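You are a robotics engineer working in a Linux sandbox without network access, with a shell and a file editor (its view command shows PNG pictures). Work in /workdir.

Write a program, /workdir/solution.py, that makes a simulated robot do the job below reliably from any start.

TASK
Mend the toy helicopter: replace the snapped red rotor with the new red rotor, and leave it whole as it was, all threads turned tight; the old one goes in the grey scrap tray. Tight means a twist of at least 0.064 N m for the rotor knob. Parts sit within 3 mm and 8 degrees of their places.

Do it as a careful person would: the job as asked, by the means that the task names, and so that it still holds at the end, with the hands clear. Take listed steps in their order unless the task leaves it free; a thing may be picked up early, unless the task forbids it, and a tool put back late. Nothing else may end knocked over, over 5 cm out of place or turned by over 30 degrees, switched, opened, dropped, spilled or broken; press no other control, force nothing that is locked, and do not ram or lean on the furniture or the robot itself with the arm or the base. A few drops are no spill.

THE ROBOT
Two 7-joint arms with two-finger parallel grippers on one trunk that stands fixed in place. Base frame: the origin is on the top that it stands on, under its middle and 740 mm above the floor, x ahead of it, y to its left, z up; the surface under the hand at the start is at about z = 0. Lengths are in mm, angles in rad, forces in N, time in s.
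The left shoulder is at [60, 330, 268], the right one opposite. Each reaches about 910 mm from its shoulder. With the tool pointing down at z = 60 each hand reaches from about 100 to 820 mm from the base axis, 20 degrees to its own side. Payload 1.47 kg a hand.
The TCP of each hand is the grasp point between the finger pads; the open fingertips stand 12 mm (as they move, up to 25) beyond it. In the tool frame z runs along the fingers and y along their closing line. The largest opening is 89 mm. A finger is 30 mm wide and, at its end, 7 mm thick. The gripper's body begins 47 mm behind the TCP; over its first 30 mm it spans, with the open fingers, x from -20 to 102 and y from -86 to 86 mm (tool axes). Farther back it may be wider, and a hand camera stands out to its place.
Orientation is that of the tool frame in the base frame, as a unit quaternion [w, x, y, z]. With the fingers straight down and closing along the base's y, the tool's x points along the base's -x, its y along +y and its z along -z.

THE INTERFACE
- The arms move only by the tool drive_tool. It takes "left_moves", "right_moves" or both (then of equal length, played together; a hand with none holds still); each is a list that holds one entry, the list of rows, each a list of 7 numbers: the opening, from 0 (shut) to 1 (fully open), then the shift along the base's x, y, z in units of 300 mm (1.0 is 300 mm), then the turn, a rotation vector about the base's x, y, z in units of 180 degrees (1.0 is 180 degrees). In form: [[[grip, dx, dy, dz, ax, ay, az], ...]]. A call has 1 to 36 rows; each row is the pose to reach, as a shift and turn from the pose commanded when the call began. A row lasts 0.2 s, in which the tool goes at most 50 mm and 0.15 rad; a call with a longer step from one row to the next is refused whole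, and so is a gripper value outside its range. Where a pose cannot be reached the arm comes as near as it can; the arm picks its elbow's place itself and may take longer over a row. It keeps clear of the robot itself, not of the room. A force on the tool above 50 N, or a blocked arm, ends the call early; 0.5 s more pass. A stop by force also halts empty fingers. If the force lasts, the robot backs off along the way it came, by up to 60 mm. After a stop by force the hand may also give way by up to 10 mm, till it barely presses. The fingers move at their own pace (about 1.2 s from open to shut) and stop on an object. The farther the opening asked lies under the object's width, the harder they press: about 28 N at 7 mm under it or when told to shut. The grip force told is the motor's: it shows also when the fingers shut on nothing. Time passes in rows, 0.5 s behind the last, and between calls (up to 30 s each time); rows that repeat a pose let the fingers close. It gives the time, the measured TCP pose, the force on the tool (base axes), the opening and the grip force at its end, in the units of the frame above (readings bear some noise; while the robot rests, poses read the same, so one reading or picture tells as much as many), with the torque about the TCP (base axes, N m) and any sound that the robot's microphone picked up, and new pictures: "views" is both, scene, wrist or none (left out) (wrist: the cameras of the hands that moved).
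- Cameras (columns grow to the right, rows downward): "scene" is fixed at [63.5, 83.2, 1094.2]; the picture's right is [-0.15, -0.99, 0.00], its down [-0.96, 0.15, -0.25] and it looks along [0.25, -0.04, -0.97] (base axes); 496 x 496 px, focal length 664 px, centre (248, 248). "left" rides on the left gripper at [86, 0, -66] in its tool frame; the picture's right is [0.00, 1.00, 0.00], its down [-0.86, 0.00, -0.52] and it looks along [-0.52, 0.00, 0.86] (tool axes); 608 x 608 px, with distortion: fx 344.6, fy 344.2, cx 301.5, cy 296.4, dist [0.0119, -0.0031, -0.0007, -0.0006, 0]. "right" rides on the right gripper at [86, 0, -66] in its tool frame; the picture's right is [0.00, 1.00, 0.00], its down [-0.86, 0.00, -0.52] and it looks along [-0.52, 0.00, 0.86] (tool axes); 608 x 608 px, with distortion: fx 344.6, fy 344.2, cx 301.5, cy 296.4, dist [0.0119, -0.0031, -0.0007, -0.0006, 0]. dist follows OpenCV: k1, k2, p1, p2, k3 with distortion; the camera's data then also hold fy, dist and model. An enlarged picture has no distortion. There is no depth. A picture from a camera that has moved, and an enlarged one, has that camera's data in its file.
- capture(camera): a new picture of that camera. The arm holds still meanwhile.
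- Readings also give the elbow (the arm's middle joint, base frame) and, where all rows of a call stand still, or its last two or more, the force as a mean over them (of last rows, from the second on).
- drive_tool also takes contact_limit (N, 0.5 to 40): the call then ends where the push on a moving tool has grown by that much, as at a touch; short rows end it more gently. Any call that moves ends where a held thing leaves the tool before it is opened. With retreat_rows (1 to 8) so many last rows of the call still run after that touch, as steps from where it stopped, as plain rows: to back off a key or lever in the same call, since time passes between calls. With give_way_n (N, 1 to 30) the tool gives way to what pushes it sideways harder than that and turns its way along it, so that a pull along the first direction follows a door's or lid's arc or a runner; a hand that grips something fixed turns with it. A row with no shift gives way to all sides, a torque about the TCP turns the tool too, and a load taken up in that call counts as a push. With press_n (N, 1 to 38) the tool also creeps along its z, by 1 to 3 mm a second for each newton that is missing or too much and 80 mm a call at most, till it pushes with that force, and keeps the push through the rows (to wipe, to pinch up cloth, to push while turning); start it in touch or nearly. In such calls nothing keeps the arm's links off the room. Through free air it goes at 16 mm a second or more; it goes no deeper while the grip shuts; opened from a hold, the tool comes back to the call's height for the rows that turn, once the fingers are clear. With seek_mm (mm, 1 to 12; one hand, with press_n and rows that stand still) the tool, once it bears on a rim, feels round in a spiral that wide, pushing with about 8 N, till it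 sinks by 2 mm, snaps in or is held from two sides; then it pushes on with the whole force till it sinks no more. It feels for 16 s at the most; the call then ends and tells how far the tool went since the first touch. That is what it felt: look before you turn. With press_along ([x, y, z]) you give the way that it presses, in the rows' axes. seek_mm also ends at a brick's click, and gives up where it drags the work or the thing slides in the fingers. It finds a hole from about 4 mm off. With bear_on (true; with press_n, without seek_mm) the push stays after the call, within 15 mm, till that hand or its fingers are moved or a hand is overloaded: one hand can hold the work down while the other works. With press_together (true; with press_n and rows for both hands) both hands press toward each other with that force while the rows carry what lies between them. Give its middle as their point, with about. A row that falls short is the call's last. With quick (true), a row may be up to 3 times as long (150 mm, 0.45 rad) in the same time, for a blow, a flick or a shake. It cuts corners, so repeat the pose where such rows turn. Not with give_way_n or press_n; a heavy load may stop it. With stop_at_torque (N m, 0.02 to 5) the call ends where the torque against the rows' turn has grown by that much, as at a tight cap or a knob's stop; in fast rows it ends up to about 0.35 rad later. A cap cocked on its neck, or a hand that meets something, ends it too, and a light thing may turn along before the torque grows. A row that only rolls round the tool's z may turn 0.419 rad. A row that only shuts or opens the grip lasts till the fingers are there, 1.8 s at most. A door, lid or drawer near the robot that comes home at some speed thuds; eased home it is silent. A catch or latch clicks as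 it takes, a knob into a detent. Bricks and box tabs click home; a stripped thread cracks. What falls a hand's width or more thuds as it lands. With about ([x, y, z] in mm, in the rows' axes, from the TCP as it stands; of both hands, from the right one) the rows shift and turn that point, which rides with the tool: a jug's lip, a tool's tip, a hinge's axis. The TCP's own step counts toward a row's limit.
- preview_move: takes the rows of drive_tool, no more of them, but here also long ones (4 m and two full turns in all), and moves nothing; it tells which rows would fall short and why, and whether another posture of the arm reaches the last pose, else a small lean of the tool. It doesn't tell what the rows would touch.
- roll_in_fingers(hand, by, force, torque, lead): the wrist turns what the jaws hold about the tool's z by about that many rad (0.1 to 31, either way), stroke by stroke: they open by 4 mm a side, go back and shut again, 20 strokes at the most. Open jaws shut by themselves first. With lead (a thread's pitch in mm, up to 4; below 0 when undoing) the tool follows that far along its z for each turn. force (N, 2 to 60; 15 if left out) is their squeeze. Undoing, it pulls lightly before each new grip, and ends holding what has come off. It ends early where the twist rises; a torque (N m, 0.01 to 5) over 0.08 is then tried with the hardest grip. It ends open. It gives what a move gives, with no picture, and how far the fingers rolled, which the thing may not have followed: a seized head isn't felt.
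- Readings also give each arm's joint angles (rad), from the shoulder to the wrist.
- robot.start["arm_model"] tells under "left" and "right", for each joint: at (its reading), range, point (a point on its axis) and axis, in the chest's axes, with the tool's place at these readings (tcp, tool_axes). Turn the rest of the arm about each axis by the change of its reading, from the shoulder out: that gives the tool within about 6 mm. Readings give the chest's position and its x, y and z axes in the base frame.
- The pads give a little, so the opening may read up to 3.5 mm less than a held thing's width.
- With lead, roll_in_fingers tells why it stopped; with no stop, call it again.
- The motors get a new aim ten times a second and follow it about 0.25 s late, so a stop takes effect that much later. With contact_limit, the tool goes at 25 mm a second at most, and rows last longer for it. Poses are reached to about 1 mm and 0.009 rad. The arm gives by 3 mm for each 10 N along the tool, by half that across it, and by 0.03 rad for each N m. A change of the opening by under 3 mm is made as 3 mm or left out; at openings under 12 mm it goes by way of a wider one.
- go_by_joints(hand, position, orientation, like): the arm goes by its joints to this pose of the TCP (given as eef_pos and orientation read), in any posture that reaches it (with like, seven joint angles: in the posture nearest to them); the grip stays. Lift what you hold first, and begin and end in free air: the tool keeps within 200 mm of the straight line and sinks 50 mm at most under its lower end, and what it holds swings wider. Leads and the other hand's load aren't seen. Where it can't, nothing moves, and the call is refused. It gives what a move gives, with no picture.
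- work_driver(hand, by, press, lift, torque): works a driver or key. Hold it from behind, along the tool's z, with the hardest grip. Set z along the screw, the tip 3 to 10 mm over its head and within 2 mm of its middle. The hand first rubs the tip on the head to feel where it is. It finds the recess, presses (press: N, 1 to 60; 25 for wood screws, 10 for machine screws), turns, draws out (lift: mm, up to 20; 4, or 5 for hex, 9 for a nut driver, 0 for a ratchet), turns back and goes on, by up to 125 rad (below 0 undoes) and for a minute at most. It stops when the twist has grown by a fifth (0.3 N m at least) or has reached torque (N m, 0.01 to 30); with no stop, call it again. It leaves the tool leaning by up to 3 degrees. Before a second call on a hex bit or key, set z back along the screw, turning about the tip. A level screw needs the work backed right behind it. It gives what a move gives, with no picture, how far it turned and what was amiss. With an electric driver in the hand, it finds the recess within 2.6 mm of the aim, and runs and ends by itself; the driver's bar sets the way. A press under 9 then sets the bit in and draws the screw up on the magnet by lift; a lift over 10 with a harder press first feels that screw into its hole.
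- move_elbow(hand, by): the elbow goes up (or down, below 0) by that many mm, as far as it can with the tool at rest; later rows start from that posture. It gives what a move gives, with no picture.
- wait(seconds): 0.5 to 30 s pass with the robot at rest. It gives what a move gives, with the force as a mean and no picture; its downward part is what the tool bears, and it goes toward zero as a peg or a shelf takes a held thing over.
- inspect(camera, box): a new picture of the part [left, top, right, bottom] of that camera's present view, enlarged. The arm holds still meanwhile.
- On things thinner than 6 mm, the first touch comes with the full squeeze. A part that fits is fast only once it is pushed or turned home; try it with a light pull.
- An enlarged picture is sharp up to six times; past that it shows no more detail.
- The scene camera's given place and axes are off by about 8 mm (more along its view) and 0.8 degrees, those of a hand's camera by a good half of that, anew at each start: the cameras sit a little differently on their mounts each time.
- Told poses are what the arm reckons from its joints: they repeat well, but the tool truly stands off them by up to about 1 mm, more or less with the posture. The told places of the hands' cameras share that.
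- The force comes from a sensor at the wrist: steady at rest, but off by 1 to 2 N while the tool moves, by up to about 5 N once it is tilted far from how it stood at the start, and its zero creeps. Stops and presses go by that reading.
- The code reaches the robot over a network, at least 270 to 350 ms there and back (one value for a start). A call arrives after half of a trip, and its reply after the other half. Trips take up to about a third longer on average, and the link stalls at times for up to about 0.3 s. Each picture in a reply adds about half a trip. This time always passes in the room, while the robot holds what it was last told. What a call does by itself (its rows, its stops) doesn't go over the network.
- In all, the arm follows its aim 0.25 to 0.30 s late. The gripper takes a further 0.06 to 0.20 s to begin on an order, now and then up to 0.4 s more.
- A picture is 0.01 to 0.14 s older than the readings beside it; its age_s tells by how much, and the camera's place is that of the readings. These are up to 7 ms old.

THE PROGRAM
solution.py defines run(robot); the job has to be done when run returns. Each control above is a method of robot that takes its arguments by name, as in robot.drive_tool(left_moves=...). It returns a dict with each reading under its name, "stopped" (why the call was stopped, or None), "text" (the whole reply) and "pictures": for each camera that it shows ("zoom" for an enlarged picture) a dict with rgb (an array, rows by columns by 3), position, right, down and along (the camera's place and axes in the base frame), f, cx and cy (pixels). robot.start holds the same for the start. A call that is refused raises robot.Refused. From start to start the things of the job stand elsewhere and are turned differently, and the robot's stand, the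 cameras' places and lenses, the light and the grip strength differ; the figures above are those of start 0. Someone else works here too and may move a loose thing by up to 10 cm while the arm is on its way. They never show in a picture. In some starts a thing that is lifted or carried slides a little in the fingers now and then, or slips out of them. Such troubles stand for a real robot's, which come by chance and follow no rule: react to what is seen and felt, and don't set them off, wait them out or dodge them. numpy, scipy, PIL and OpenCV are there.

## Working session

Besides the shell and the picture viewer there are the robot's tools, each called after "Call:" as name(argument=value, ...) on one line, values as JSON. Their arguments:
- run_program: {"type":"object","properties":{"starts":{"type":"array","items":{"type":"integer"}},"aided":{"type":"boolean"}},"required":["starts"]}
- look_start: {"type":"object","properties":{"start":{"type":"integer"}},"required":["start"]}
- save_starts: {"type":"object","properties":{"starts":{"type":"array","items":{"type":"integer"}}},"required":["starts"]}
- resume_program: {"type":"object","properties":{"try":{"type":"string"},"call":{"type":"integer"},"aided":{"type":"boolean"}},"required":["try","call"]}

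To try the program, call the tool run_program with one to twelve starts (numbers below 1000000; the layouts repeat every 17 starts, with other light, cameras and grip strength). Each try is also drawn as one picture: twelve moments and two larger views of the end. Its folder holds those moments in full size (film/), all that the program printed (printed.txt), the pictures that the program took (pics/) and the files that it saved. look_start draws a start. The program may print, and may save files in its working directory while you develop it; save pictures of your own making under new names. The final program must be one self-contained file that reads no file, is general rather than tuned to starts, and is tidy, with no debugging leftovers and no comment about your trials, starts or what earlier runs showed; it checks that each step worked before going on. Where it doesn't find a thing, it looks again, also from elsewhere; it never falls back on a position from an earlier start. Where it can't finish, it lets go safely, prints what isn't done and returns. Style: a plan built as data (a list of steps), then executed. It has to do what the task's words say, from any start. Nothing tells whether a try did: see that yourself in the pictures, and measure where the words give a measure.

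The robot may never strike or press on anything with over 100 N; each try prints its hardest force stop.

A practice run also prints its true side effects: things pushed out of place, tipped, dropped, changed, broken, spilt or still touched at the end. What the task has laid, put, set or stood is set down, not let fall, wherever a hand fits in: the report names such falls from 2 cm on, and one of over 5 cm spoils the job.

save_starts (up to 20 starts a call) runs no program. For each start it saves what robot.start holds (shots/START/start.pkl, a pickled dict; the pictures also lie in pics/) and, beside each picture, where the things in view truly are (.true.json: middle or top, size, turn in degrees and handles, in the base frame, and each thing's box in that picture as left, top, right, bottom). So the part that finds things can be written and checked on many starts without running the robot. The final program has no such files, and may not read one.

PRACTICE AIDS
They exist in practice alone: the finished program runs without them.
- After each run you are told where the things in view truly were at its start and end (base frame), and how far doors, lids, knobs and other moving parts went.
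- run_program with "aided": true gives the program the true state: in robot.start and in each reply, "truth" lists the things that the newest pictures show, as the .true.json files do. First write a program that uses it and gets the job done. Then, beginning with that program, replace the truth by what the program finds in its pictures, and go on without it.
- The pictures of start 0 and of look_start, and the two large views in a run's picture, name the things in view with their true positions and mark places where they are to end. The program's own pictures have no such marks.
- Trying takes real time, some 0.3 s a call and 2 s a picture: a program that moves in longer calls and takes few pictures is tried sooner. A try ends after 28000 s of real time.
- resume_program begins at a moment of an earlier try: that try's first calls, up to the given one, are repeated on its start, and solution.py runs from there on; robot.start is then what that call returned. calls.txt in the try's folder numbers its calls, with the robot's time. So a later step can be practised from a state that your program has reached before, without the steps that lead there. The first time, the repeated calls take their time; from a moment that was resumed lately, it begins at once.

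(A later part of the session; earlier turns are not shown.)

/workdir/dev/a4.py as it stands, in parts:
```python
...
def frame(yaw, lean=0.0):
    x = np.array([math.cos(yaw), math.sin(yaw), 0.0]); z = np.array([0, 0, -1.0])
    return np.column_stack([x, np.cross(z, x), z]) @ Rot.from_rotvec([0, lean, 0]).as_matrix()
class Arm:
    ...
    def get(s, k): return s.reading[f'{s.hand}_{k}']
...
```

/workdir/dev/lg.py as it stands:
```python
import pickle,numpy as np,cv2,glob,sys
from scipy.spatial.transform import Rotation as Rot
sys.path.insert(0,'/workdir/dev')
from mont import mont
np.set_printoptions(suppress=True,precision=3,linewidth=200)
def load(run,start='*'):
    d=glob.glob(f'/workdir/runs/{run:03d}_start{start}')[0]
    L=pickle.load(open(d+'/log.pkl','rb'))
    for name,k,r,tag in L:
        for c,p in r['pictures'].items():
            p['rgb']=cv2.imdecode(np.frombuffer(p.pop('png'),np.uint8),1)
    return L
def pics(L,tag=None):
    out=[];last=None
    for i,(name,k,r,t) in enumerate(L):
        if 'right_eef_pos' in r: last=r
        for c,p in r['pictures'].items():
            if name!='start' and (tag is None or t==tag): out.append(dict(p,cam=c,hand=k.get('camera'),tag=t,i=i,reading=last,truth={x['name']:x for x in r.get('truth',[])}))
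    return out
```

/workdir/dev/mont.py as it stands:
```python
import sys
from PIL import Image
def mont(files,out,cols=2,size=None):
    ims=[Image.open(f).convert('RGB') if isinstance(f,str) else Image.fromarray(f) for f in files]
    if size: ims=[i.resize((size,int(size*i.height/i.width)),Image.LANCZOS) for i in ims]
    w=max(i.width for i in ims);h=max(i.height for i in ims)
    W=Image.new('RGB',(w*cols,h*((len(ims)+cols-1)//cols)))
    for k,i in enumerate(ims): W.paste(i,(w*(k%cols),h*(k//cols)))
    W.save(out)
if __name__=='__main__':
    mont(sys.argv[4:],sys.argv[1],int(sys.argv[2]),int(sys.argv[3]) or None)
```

View /tmp/a.png

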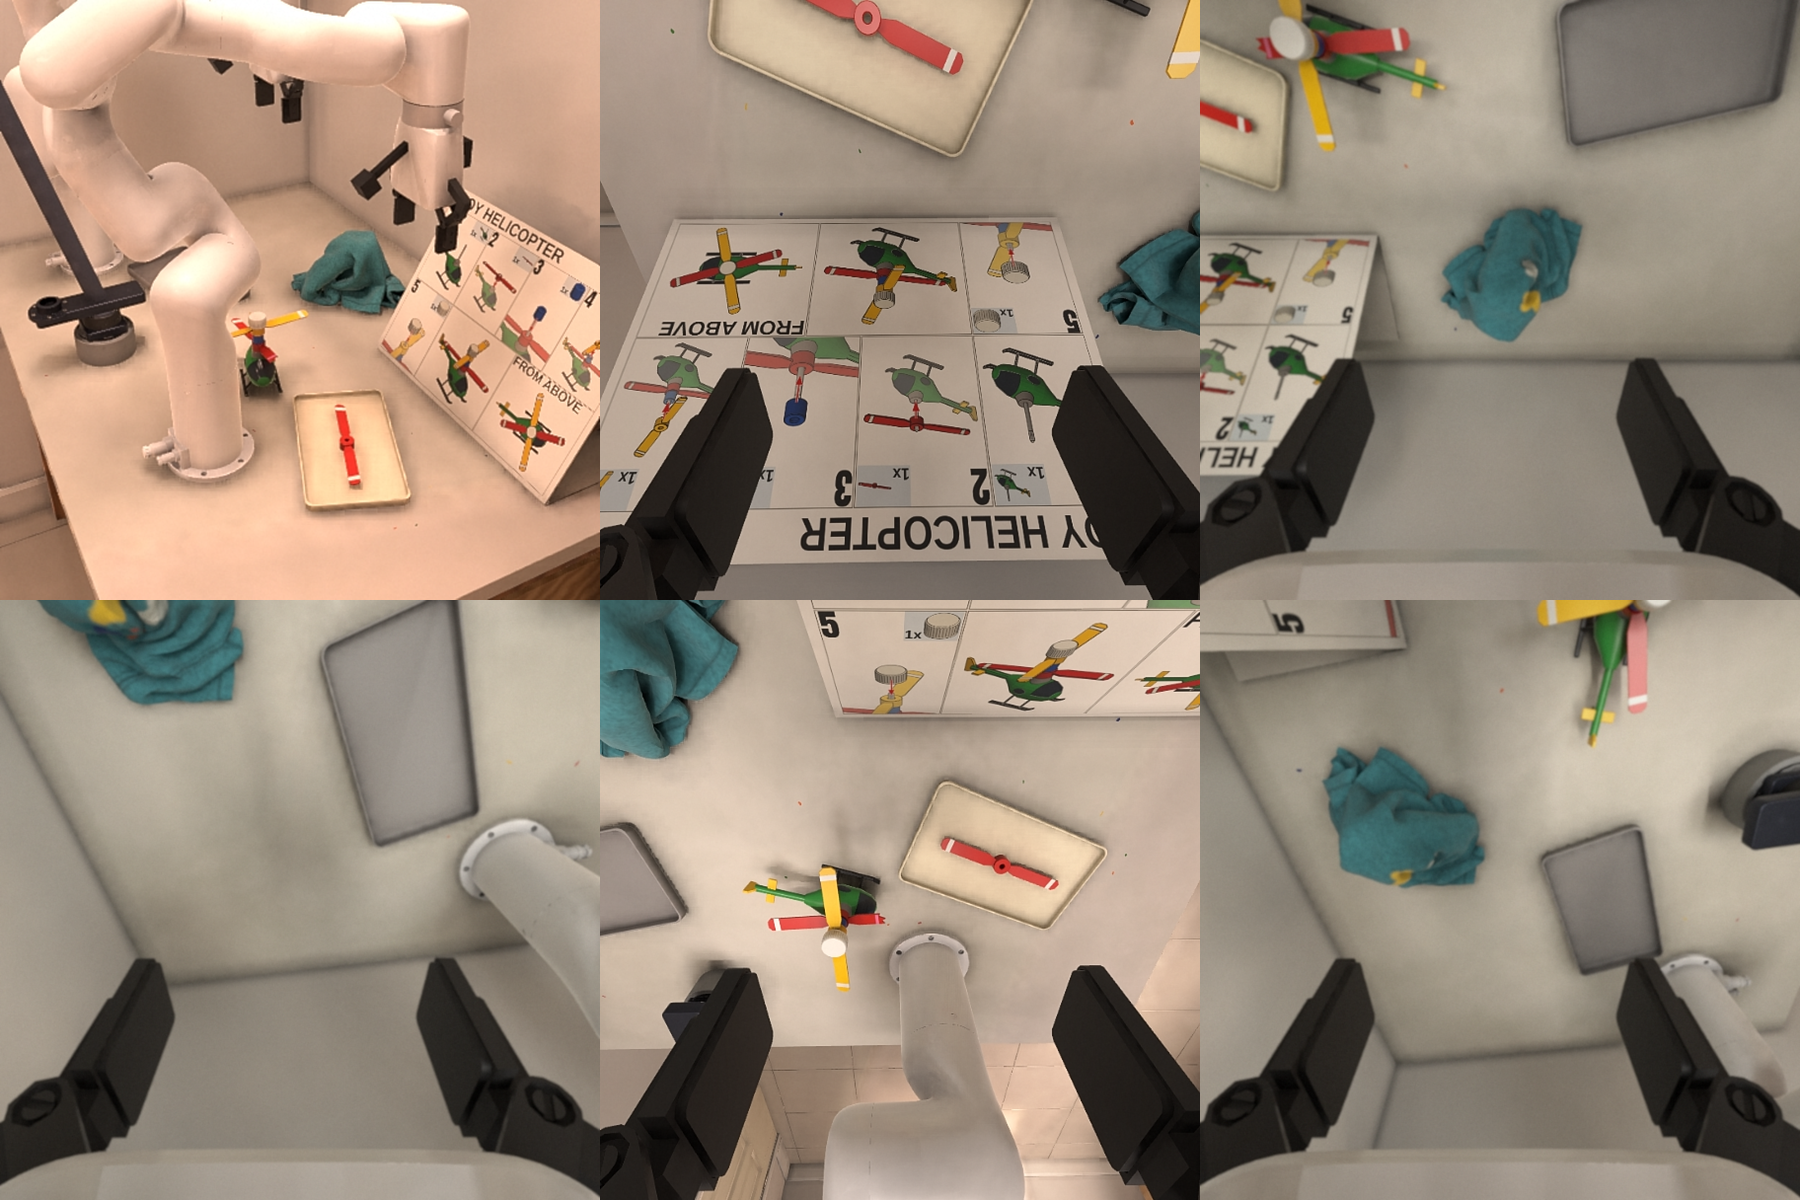

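```bash
cd /workdir/dev; python3 - <<'E'
from lg import *
L=load(14,7); P=pics(L,'survey')
for p in P: print(p['reading']['left_eef_pos'],p['reading']['left_elbow'],p['reading']['left_joint angles'])
def ground(p,u,v):
    d=np.array(p['along'])+np.array(p['right'])*(u-p['cx'])/p['f']+np.array(p['down'])*(v-p['cy'])/p['f']
    o=np.array(p['position']); return o-d*o[2]/d[2]
p=P[0]
for u,v in ((0,45),(135,355),(170,382),(430,360)): print(ground(p,u*608/600,v*608/600))
print(L[0][2]['arm_model']['left'])
ims=[]
for i in range(17): ims.append(f'/workdir/shots/{i}/pics/000_scene.png')
mont(ims,'/tmp/a.png',6,320)
E
```

```text
[331.6, 164.6, 371.0] [-28.0, 381.9, 546.9] [0.536, -0.529, 0.007, 2.122, 0.005, 1.548, -1.18]
[331.7, 164.3, 371.6] [-28.0, 381.9, 546.9] [0.538, -0.529, 0.007, 2.121, 0.003, 1.548, -1.182]
[331.9, -75.9, 372.6] [100.0, 276.9, 558.1] [0.672, 0.051, 0.319, 1.571, -0.017, 1.522, -0.731]
[316.7, 155.4, 371.1] [-36.0, 383.0, 545.0] [0.529, -0.555, 0.047, 2.138, 0.026, 1.555, -1.155]
[621.641  -6.488   0.   ]
[651.028 420.551   0.   ]
[614.185 490.392   0.   ]
[156.844 507.336  -0.   ]
{'at': [0.8601, -0.06056, 0.10332, 1.6448, 0.00646, 1.55701, -2.17835], 'range': [[-3.05433, 3.05433], [-2.02458, 2.05949], [-3.05433, 3.05433], [-0.05236, 3.15905], [-3.05433, 3.05433], [-1.65806, 3.10669], [-3.05433, 3.05433]], 'point': [[60.0, 330.0, 0.0], [60.0, 330.0, 0.0], [48.4, 343.4, 292.5], [78.3, 300.4, 295.7], [274.1, 18.1, 368.4], [274.1, 18.1, 368.4], [317.5, -44.3, 271.4]], 'axis': [[0.0, 0.0, -1.0], [0.7579, 0.6524, 0.0], [0.0395, -0.0459, -0.9982], [0.821, 0.5709, 0.0062], [-0.5709, 0.8209, 0.0137], [0.821, 0.571, -0.0002], [0.0001, 0.0001, 1.0]], 'slides': [False, False, False, False, False, False, False], 'tcp': [317.4, -44.3, 121.6], 'tool_axes': [[-1.0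, 0.0, 0.0001], [0.0, 1.0, -0.0001], [-0.0001, -0.0001, -1.0]]}
```

View /tmp/a.png

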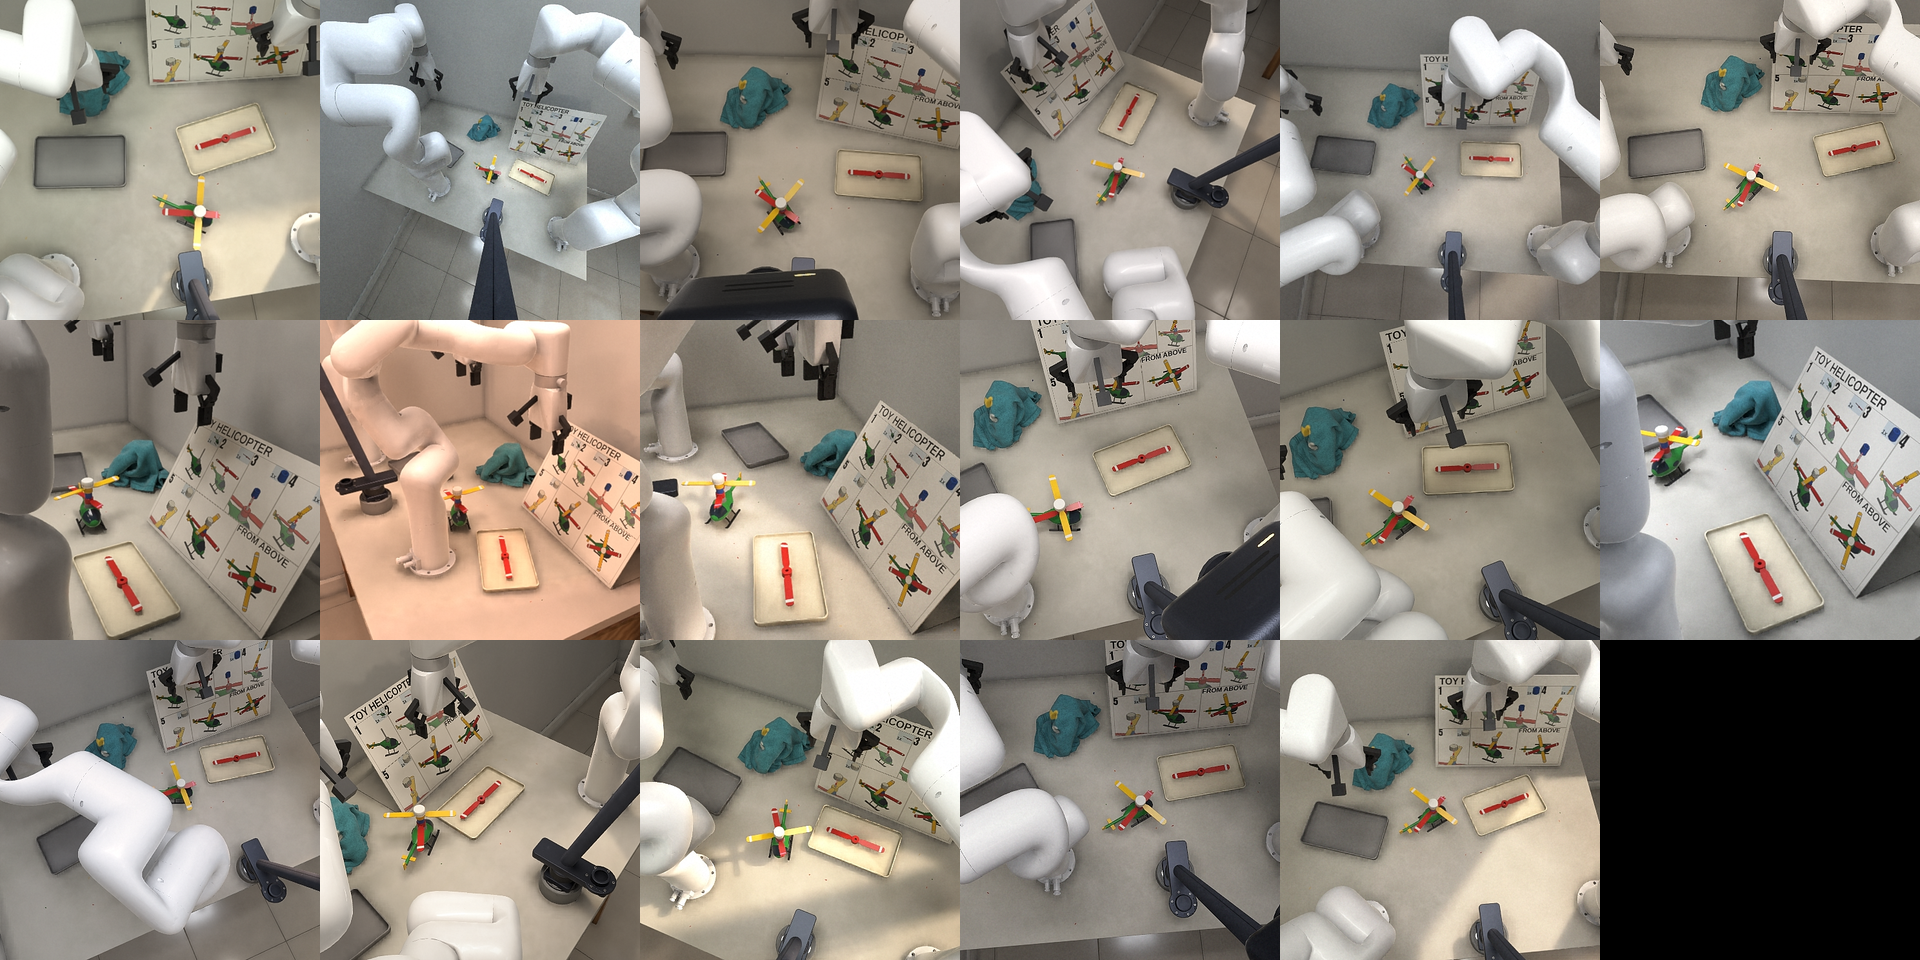

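```bash
cd /workdir/dev; python3 - <<'E'
from lg import *
ims=[];kn=[]
for s in range(9):
    L=load(14,s); P=pics(L,'survey')
    ims+=[P[0]['rgb'],P[3]['rgb']]
    kn+=[p['rgb'] for p in pics(L,'knob_near') if p['cam']=='zoom'][:2]
    kn+=[p['rgb'] for p in pics(L,'cal') if p['cam']=='zoom'][2:4]
    if s==1: print([(p['tag'],p['truth'].get('new red rotor',{}).get('centre'),p['reading']['right_eef_pos']) for p in pics(L) if p['cam']!='zoom'])
mont(ims,'/tmp/a.png',6,330)
mont(kn,'/tmp/b.png',8,240)
E
```

```text
[('survey', [294.0, -145.0, 11.0], [462.1, 19.5, 359.0]), ('survey', [294.0, -145.0, 11.0], [349.3, -279.5, 349.5]), ('survey', [294.0, -145.0, 11.0], [349.7, -279.4, 349.8]), ('survey', [294.0, -145.0, 11.0], [350.0, -40.4, 350.3]), ('cal', [294.0, -145.0, 11.0], [293.7, -144.5, 188.0]), ('cal', [305.0, -117.0, 11.0], [294.5, -144.0, 78.3]), ('cal', [305.0, -117.0, 11.0], [305.6, -116.4, 78.4]), ('cal', [305.0, -117.0, 11.0], [304.7, -116.5, 78.2]), ('cal', [305.0, -117.0, 11.0], [295.6, -176.0, 78.7]), ('knob_far', [305.0, -117.0, 11.0], [214.1, 76.3, 250.1]), ('knob_near', [305.0, -117.0, 11.0], [214.4, 76.9, 164.6]), ('knob_near', [305.0, -117.0, 11.0], [214.9, 76.7, 164.5]), ('knob_near', [305.0, -117.0, 11.0], [213.7, 77.3, 165.0]), ('loose', [305.0, -117.0, 11.0], [215.6, 80.6, 138.6]), ('tight', [305.0, -117.0, 11.0], [215.7, 81.1, 138.2]), ('end', [305.0, -117.0, 11.0], [214.0, 76.9, 199.2])]
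```

View /tmp/a.png

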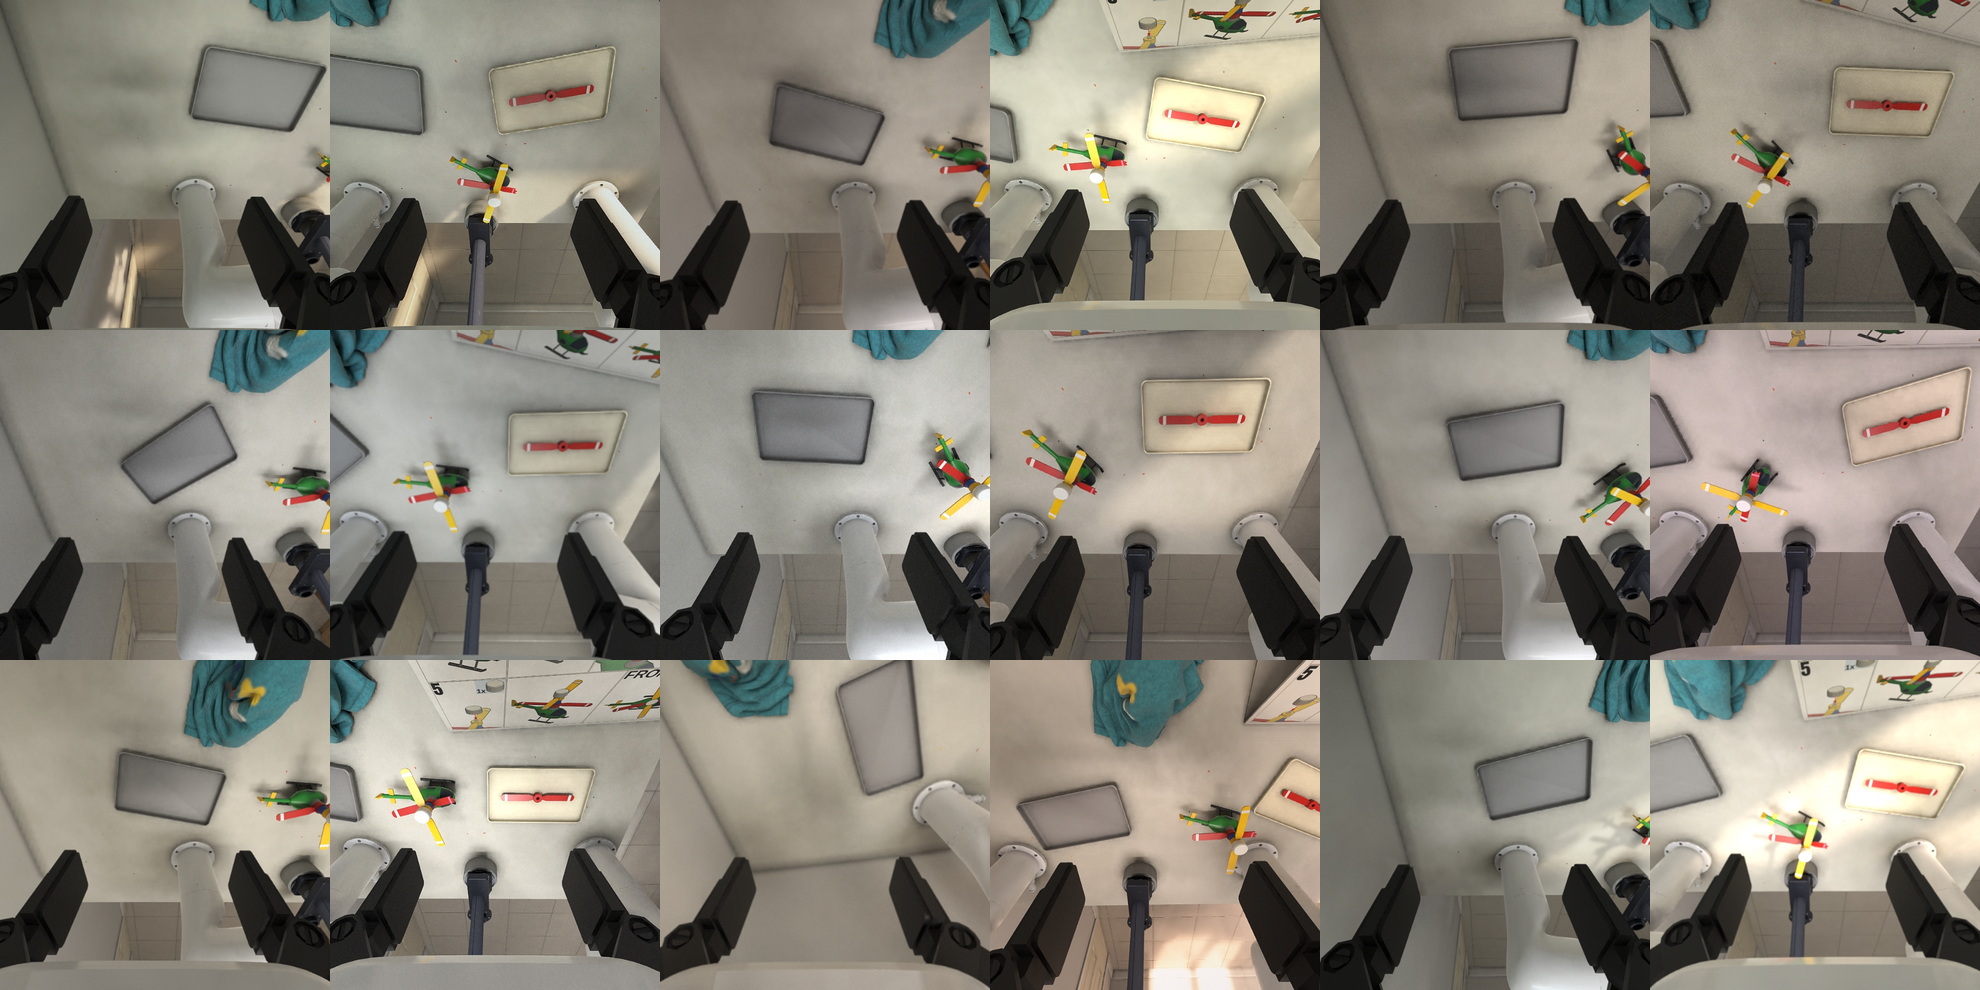

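View /tmp/b.png

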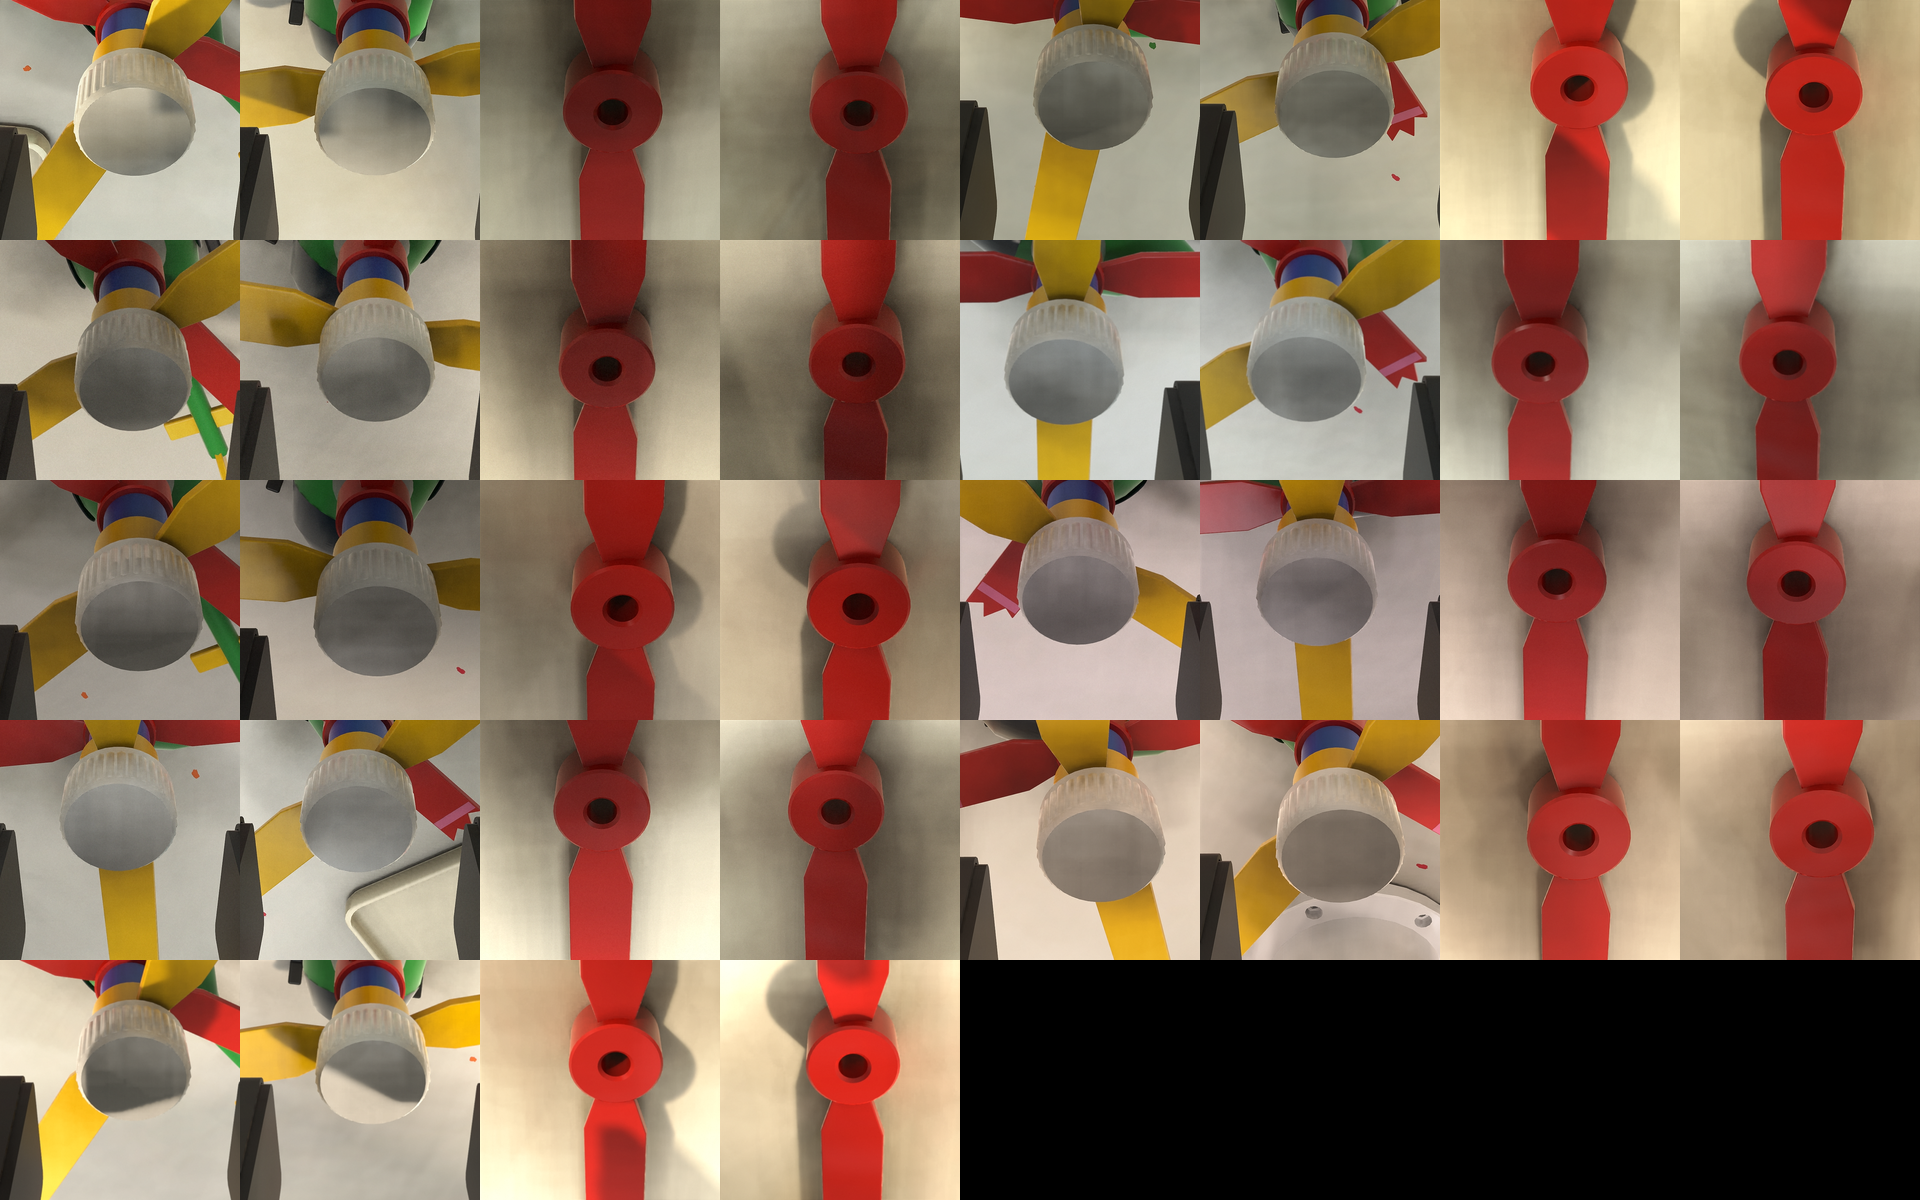

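```bash
mkdir -p /workdir/dev/src; cd /workdir/dev; cat > src/10_head.py <<'E'
"""Mend the toy helicopter: swap the snapped red rotor for the new one.

Lengths are in mm, angles in rad, forces in N and torques in N m, all in the base frame.
The place of a part is the middle of its underside.
"""
import math
from dataclasses import dataclass, field

import cv2
import numpy as np
from scipy.optimize import least_squares, minimize
from scipy.spatial.transform import Rotation

deg = math.radians
UP = np.array([0.0, 0.0, 1.0])


class Trouble(Exception):
    """A step has not worked."""


def wrap(angle, period=2 * math.pi):
    return (angle + period / 2) % period - period / 2


def heading(angle):
    return np.array([math.cos(angle), math.sin(angle), 0.0])


def at_height(point, z):
    return np.array([point[0], point[1], z], float)


def apart(a, b):
    """Distance as seen from above."""
    return math.hypot(a[0] - b[0], a[1] - b[1])


def turned(yaw, pitch=0.0):
    return Rotation.from_euler("ZY", [yaw, pitch]).as_matrix()


def ramp(value, low, high):
    return np.clip((value - low) / (high - low), 0, 1)


# ---------------------------------------------------------------- the toy

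def bush(radius, height):
    """Half section, as (radius, height) corners, of a ring with chamfered edges."""
    return [(radius - 0.6, 0), (radius, 0.6), (radius, height - 0.6), (radius - 0.6, height),
            (4.3, height), (3.5, height - 0.8), (3.5, 0)]


HUB = bush(11, 14)
SPACER = bush(9, 16)
KNOB = [(0, 0), (14.1, 0), (14.1, 13), (12.8, 15), (0, 15)]
MAST_TIP = 121.2
MAST = [(0, 66), (3, 66), (3, MAST_TIP - 1), (2, MAST_TIP), (0, MAST_TIP)]
BOSS = [(0, 58), (12.5, 58), (10, 66), (0, 66)]
BLADE_HEIGHT = 7
E
cat > src/20_vision.py <<'E'


# ---------------------------------------------------------------- pictures

def sample(image, uv):
    """The image's values at the pixel positions uv; zero outside of it."""
    flat = np.ascontiguousarray(uv, np.float32).reshape(-1, 2)
    padded = np.vstack([flat, np.zeros((-len(flat) % 1024, 2), np.float32)])
    values = cv2.remap(image, padded.reshape(-1, 1024, 2), None, cv2.INTER_LINEAR)
    return values.reshape(len(padded), -1)[:len(flat)].reshape(uv.shape[:-1] + image.shape[2:])


class Camera:
    """A camera as told, corrected by its mount error (shift and turn in its own axes)."""

    def __init__(self, data, mount):
        told = np.column_stack([data["right"], data["down"], data["along"]])
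        told = Rotation.from_matrix(told).as_matrix()
        self.data = data
        self.eye = np.asarray(data["position"], float) + told @ mount[:3]
        self.axes = told @ Rotation.from_rotvec(mount[3:]).as_matrix()
        self.focal = np.array([data["f"], data.get("fy", data["f"])])
        self.centre = np.array([data["cx"], data["cy"]]) - 0.5
        self.distortion = np.asarray(data.get("dist", np.zeros(5)), float)

    def project(self, points):
        local = (np.asarray(points, float) - self.eye) @ self.axes
        depth = np.maximum(local[..., 2], 1.0)
        x, y = np.clip(local[..., 0] / depth, -2, 2), np.clip(local[..., 1] / depth, -2, 2)
        if self.distortion.any():
            k1, k2, p1, p2, k3 = self.distortion
            r2 = x * x + y * y
            radial = 1 + r2 * (k1 + r2 * (k2 + r2 * k3))
            x, y = (x * radial + 2 * p1 * x * y + p2 * (r2 + 2 * x * x),
                    y * radial + p1 * (r2 + 2 * y * y) + 2 * p2 * x * y)
        return np.stack([x, y], -1) * self.focal + self.centre

    def pixels_per_mm(self, point):
        return self.focal[0] / max((point - self.eye) @ self.axes[:, 2], 1.0)

    def slide(self, point, z):
        """The point at height z that is seen in the same pixel."""
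        return self.eye + (point - self.eye) * (z - self.eye[2]) / (point[2] - self.eye[2])


class View(Camera):
    """A picture with its camera. Works on log brightness, so that shade matters little."""

    def __init__(self, picture, mount):
        super().__init__(picture, mount)
        self.log = np.log(picture["rgb"].astype(np.float32) + 14)
        self.cache = {}

    def slopes(self, sigma):
        sigma = round(max(sigma, 0.8), 1)
        if sigma not in self.cache:
            smooth = cv2.GaussianBlur(self.log, (0, 0), sigma)
            self.cache[sigma] = [cv2.Sobel(smooth, cv2.CV_32F, dx, 1 - dx, ksize=1) * sigma * 1.25
                                 for dx in (1, 0)]
        return self.cache[sigma]

    def balanced(self):
        """Log red, green and blue with the colour cast taken out."""
        smooth = cv2.GaussianBlur(self.log, (0, 0), 0.7)
        tint = (smooth - smooth[..., 1:2])[::4, ::4].reshape(-1, 3)
        pale = tint[abs(tint).max(1) < 0.35]
        cast = np.median(pale, 0) if len(pale) > 500 else np.zeros(3, np.float32)
        return np.moveaxis(smooth - cast, 2, 0)

    def colour(self, name):
        """How surely each pixel has that colour, from 0 to 1."""
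        if name not in self.cache:
            r, g, b = self.balanced()
            self.cache.update(
                red=ramp(r - g, 0.15, 0.45) * ramp(r - g - (g - b), 0.0, 0.25),
                yellow=ramp(g - b, 0.25, 0.55) * ramp(g - b - abs(r - g), 0.0, 0.25),
                green=ramp(g - np.maximum(r, b), 0.1, 0.35),
                blue=ramp(b - np.maximum(r, g), 0.12, 0.4))
        return self.cache[name]

    def shows(self, points):
        """Which points lie in the part of a full picture that the fingers leave free."""
        rows, columns = self.log.shape[:2]
        u, v = np.moveaxis(self.project(points), -1, 0)
        return (u > 2) & (u < columns - 3) & (v > 2) & (v < 0.6 * rows)


def grid(half, step):
    ticks = np.arange(-half, half + step / 2, step)
    x, y = np.meshgrid(ticks, ticks)
    return np.stack([x, y, 0 * x], -1)


# ---------------------------------------------------------------- finding flat shapes from afar

def strip(start, end, half_width, z=0.0):
    """Points and weights that measure how much a strip along x stands out from its flanks."""
    x, y = np.meshgrid(np.arange(start, end + 0.1, 2.0), np.linspace(-2, 2, 17))
    weights = np.exp(-(y / 0.7) ** 2)
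    flanks = abs(y) >= 1.5
    weights = weights / weights.sum() - flanks / flanks.sum()
    points = np.stack([x, y * half_width, 0 * x + z], -1)
    return points.reshape(-1, 3), weights.ravel()


def rotor_shape(blades):
    """Strips on the blades, of which the first points along x."""
    first, second = blades
    ends = [(min(length, 70) - 2, side) for length, side in ((first, 1), (second, -1))]
    spans = [sorted((side * a, side * b)) for end, side in ends for a, b in ((22, 38), (38, end))]
    return [strip(a, b, 9) for a, b in spans]


def shape_scores(view, image, shape, place, yaw):
    points = [place + p @ turned(yaw).T for p, _ in shape]
    return np.array([sample(image, view.project(p)) @ w for p, (_, w) in zip(points, shape)])


def blend(scores):
    """All strips of a shape have to match, the worst counting most."""
    return 0.5 * np.min(scores, 0) + 0.5 * np.mean(scores, 0)


def find_shape(view, image, shape, middle, reach, allowed=None):
    """Best place (at the height of middle), yaw and score of a shape within reach of middle."""
    step, size = 3.0, 48
    area = middle + grid(step * (math.ceil(reach / step) + size), step)
    blurred = cv2.GaussianBlur(image, (0, 0), max(0.4 * step * view.pixels_per_mm(middle), 0.5))
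    heights = {p[0, 2] for p, _ in shape}
    maps = {z: sample(blurred, view.project(area + z * UP)) for z in heights}
    usable = np.linalg.norm(area - middle, axis=-1) <= reach
    if allowed is not None:
        usable &= allowed(area)
    best = (-1.0, middle, 0.0)
    for yaw in np.arange(0, 2 * math.pi, deg(4)):
        scores = []
        for points, weights in shape:
            kernel = np.zeros((2 * size + 1,) * 2, np.float32)
            cells = np.rint(points @ turned(yaw).T / step).astype(int) + size
            np.add.at(kernel, (cells[:, 1], cells[:, 0]), weights)
            scores.append(cv2.filter2D(maps[points[0, 2]], -1, kernel, borderType=cv2.BORDER_CONSTANT))
        score = np.where(usable, blend(scores), -1)
        cell = np.unravel_index(score.argmax(), score.shape)
        if score[cell] > best[0]:
            best = (score[cell], area[cell], yaw)
    score, place, yaw = best
    return place, yaw, score
E
cat > mk.sh <<'E'
#!/bin/bash
cd /workdir/dev; cat src/*.py > sol.py
E
chmod +x mk.sh; ./mk.sh
cat > v2.py <<'E'
from lg import *
from sol import *
ims=[]
for s in (0,1,3,6,8,5):
    L=load(14,s); p=pics(L,'survey')[3]
    v=View(p,np.zeros(6))
    m=np.dstack([np.maximum(v.colour('red'),v.colour('yellow')),np.maximum(v.colour('green'),v.colour('yellow')),v.colour('blue')])
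    ims+=[(m*255).astype(np.uint8)[:400]]
mont(ims,'/tmp/a.png',3,608)
E
python3 v2.py
```

```text
(no output)
```

View /tmp/a.png

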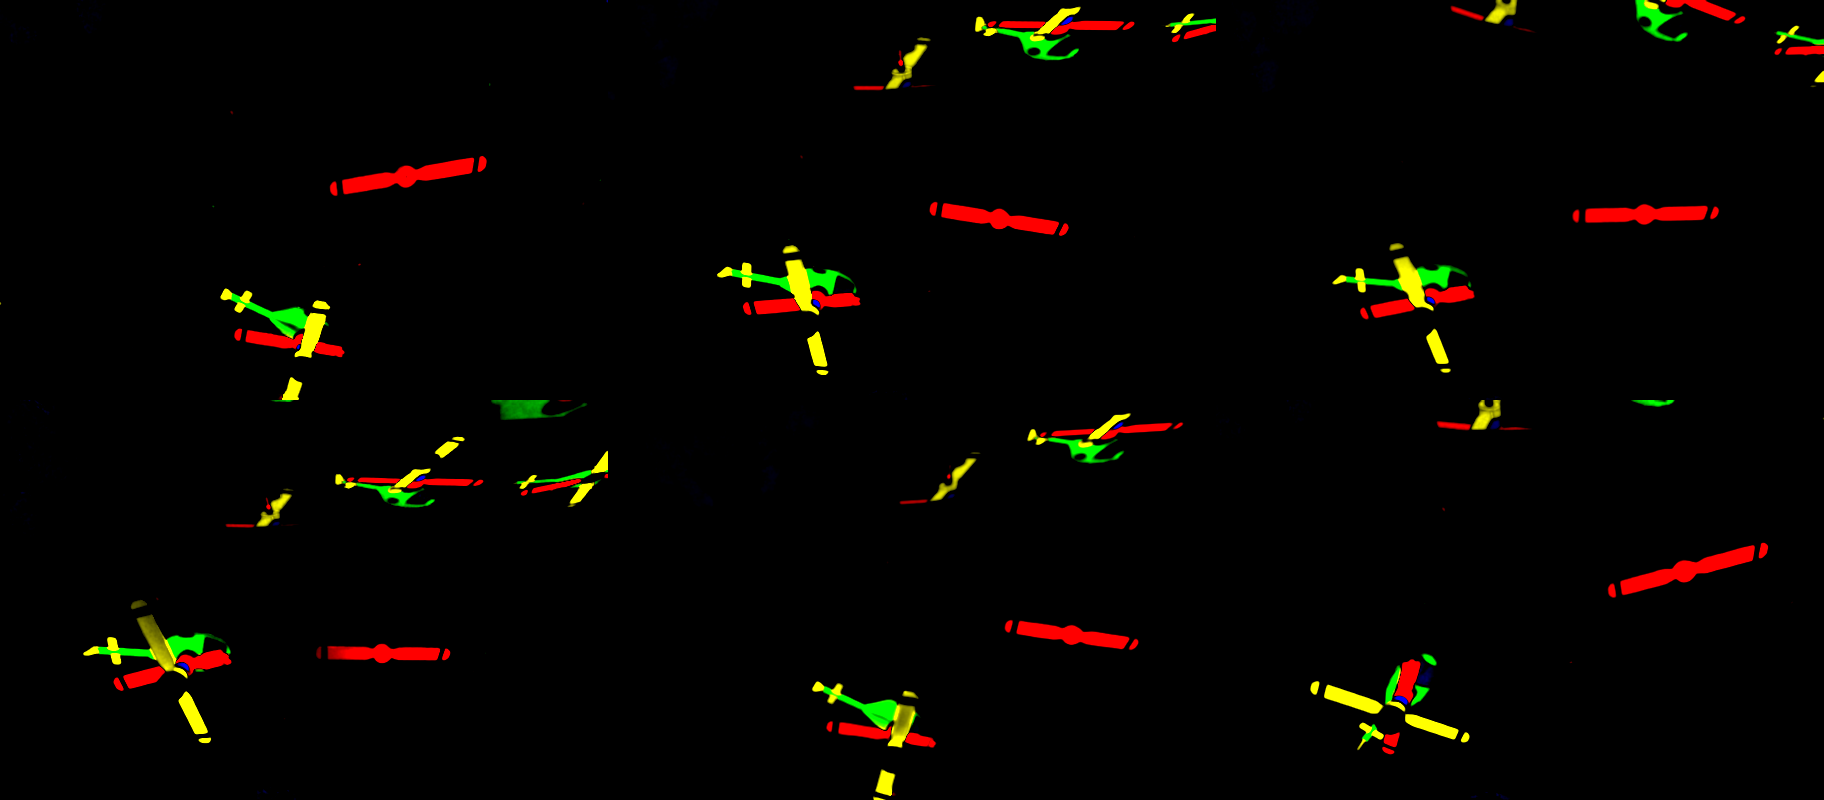

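```bash
cd /workdir/dev; cat > v3.py <<'E'
from lg import *
from sol import *
M16=np.array([3.313,-5.053,4.311,*np.radians([0.221,0.073,-0.485])])
L=load(11); P=[p for p in pics(L) if p['cam']=='right' and p['tag'] in('bare','stack_spacer','held_spacer')]
ims=[]
for p in P:
    v=View(p,M16); h=p['truth']['toy helicopter']; print(p['tag'],h['centre'],h['yaw'],v.eye)
    for z in (44,50,56):
        x,y=np.meshgrid(np.arange(-130,60,.33),np.arange(50,-50,-.33))
        pts=np.array([357.3,120.5,z])+np.stack([x,y,0*x],-1)@turned(deg(h['yaw'])).T
        im=sample(p['rgb'],v.project(pts)).copy()
        im[151,::2]=255
        for t in range(-120,60,20): im[140:162,int((t+130)/.33)]=255
        ims.append(im)
mont(ims,'/tmp/a.png',3)
E
python3 v3.py
```

```text
stack_spacer [332.0, 148.0, 61.0] -47.0 [399.596 197.595 215.095]
held_spacer [332.0, 148.0, 61.0] -47.0 [399.997 196.797 227.695]
bare [332.0, 147.0, 61.0] -47.0 [279.311 162.491 219.591]
bare [332.0, 147.0, 61.0] -47.0 [400.198 196.094 219.996]
```

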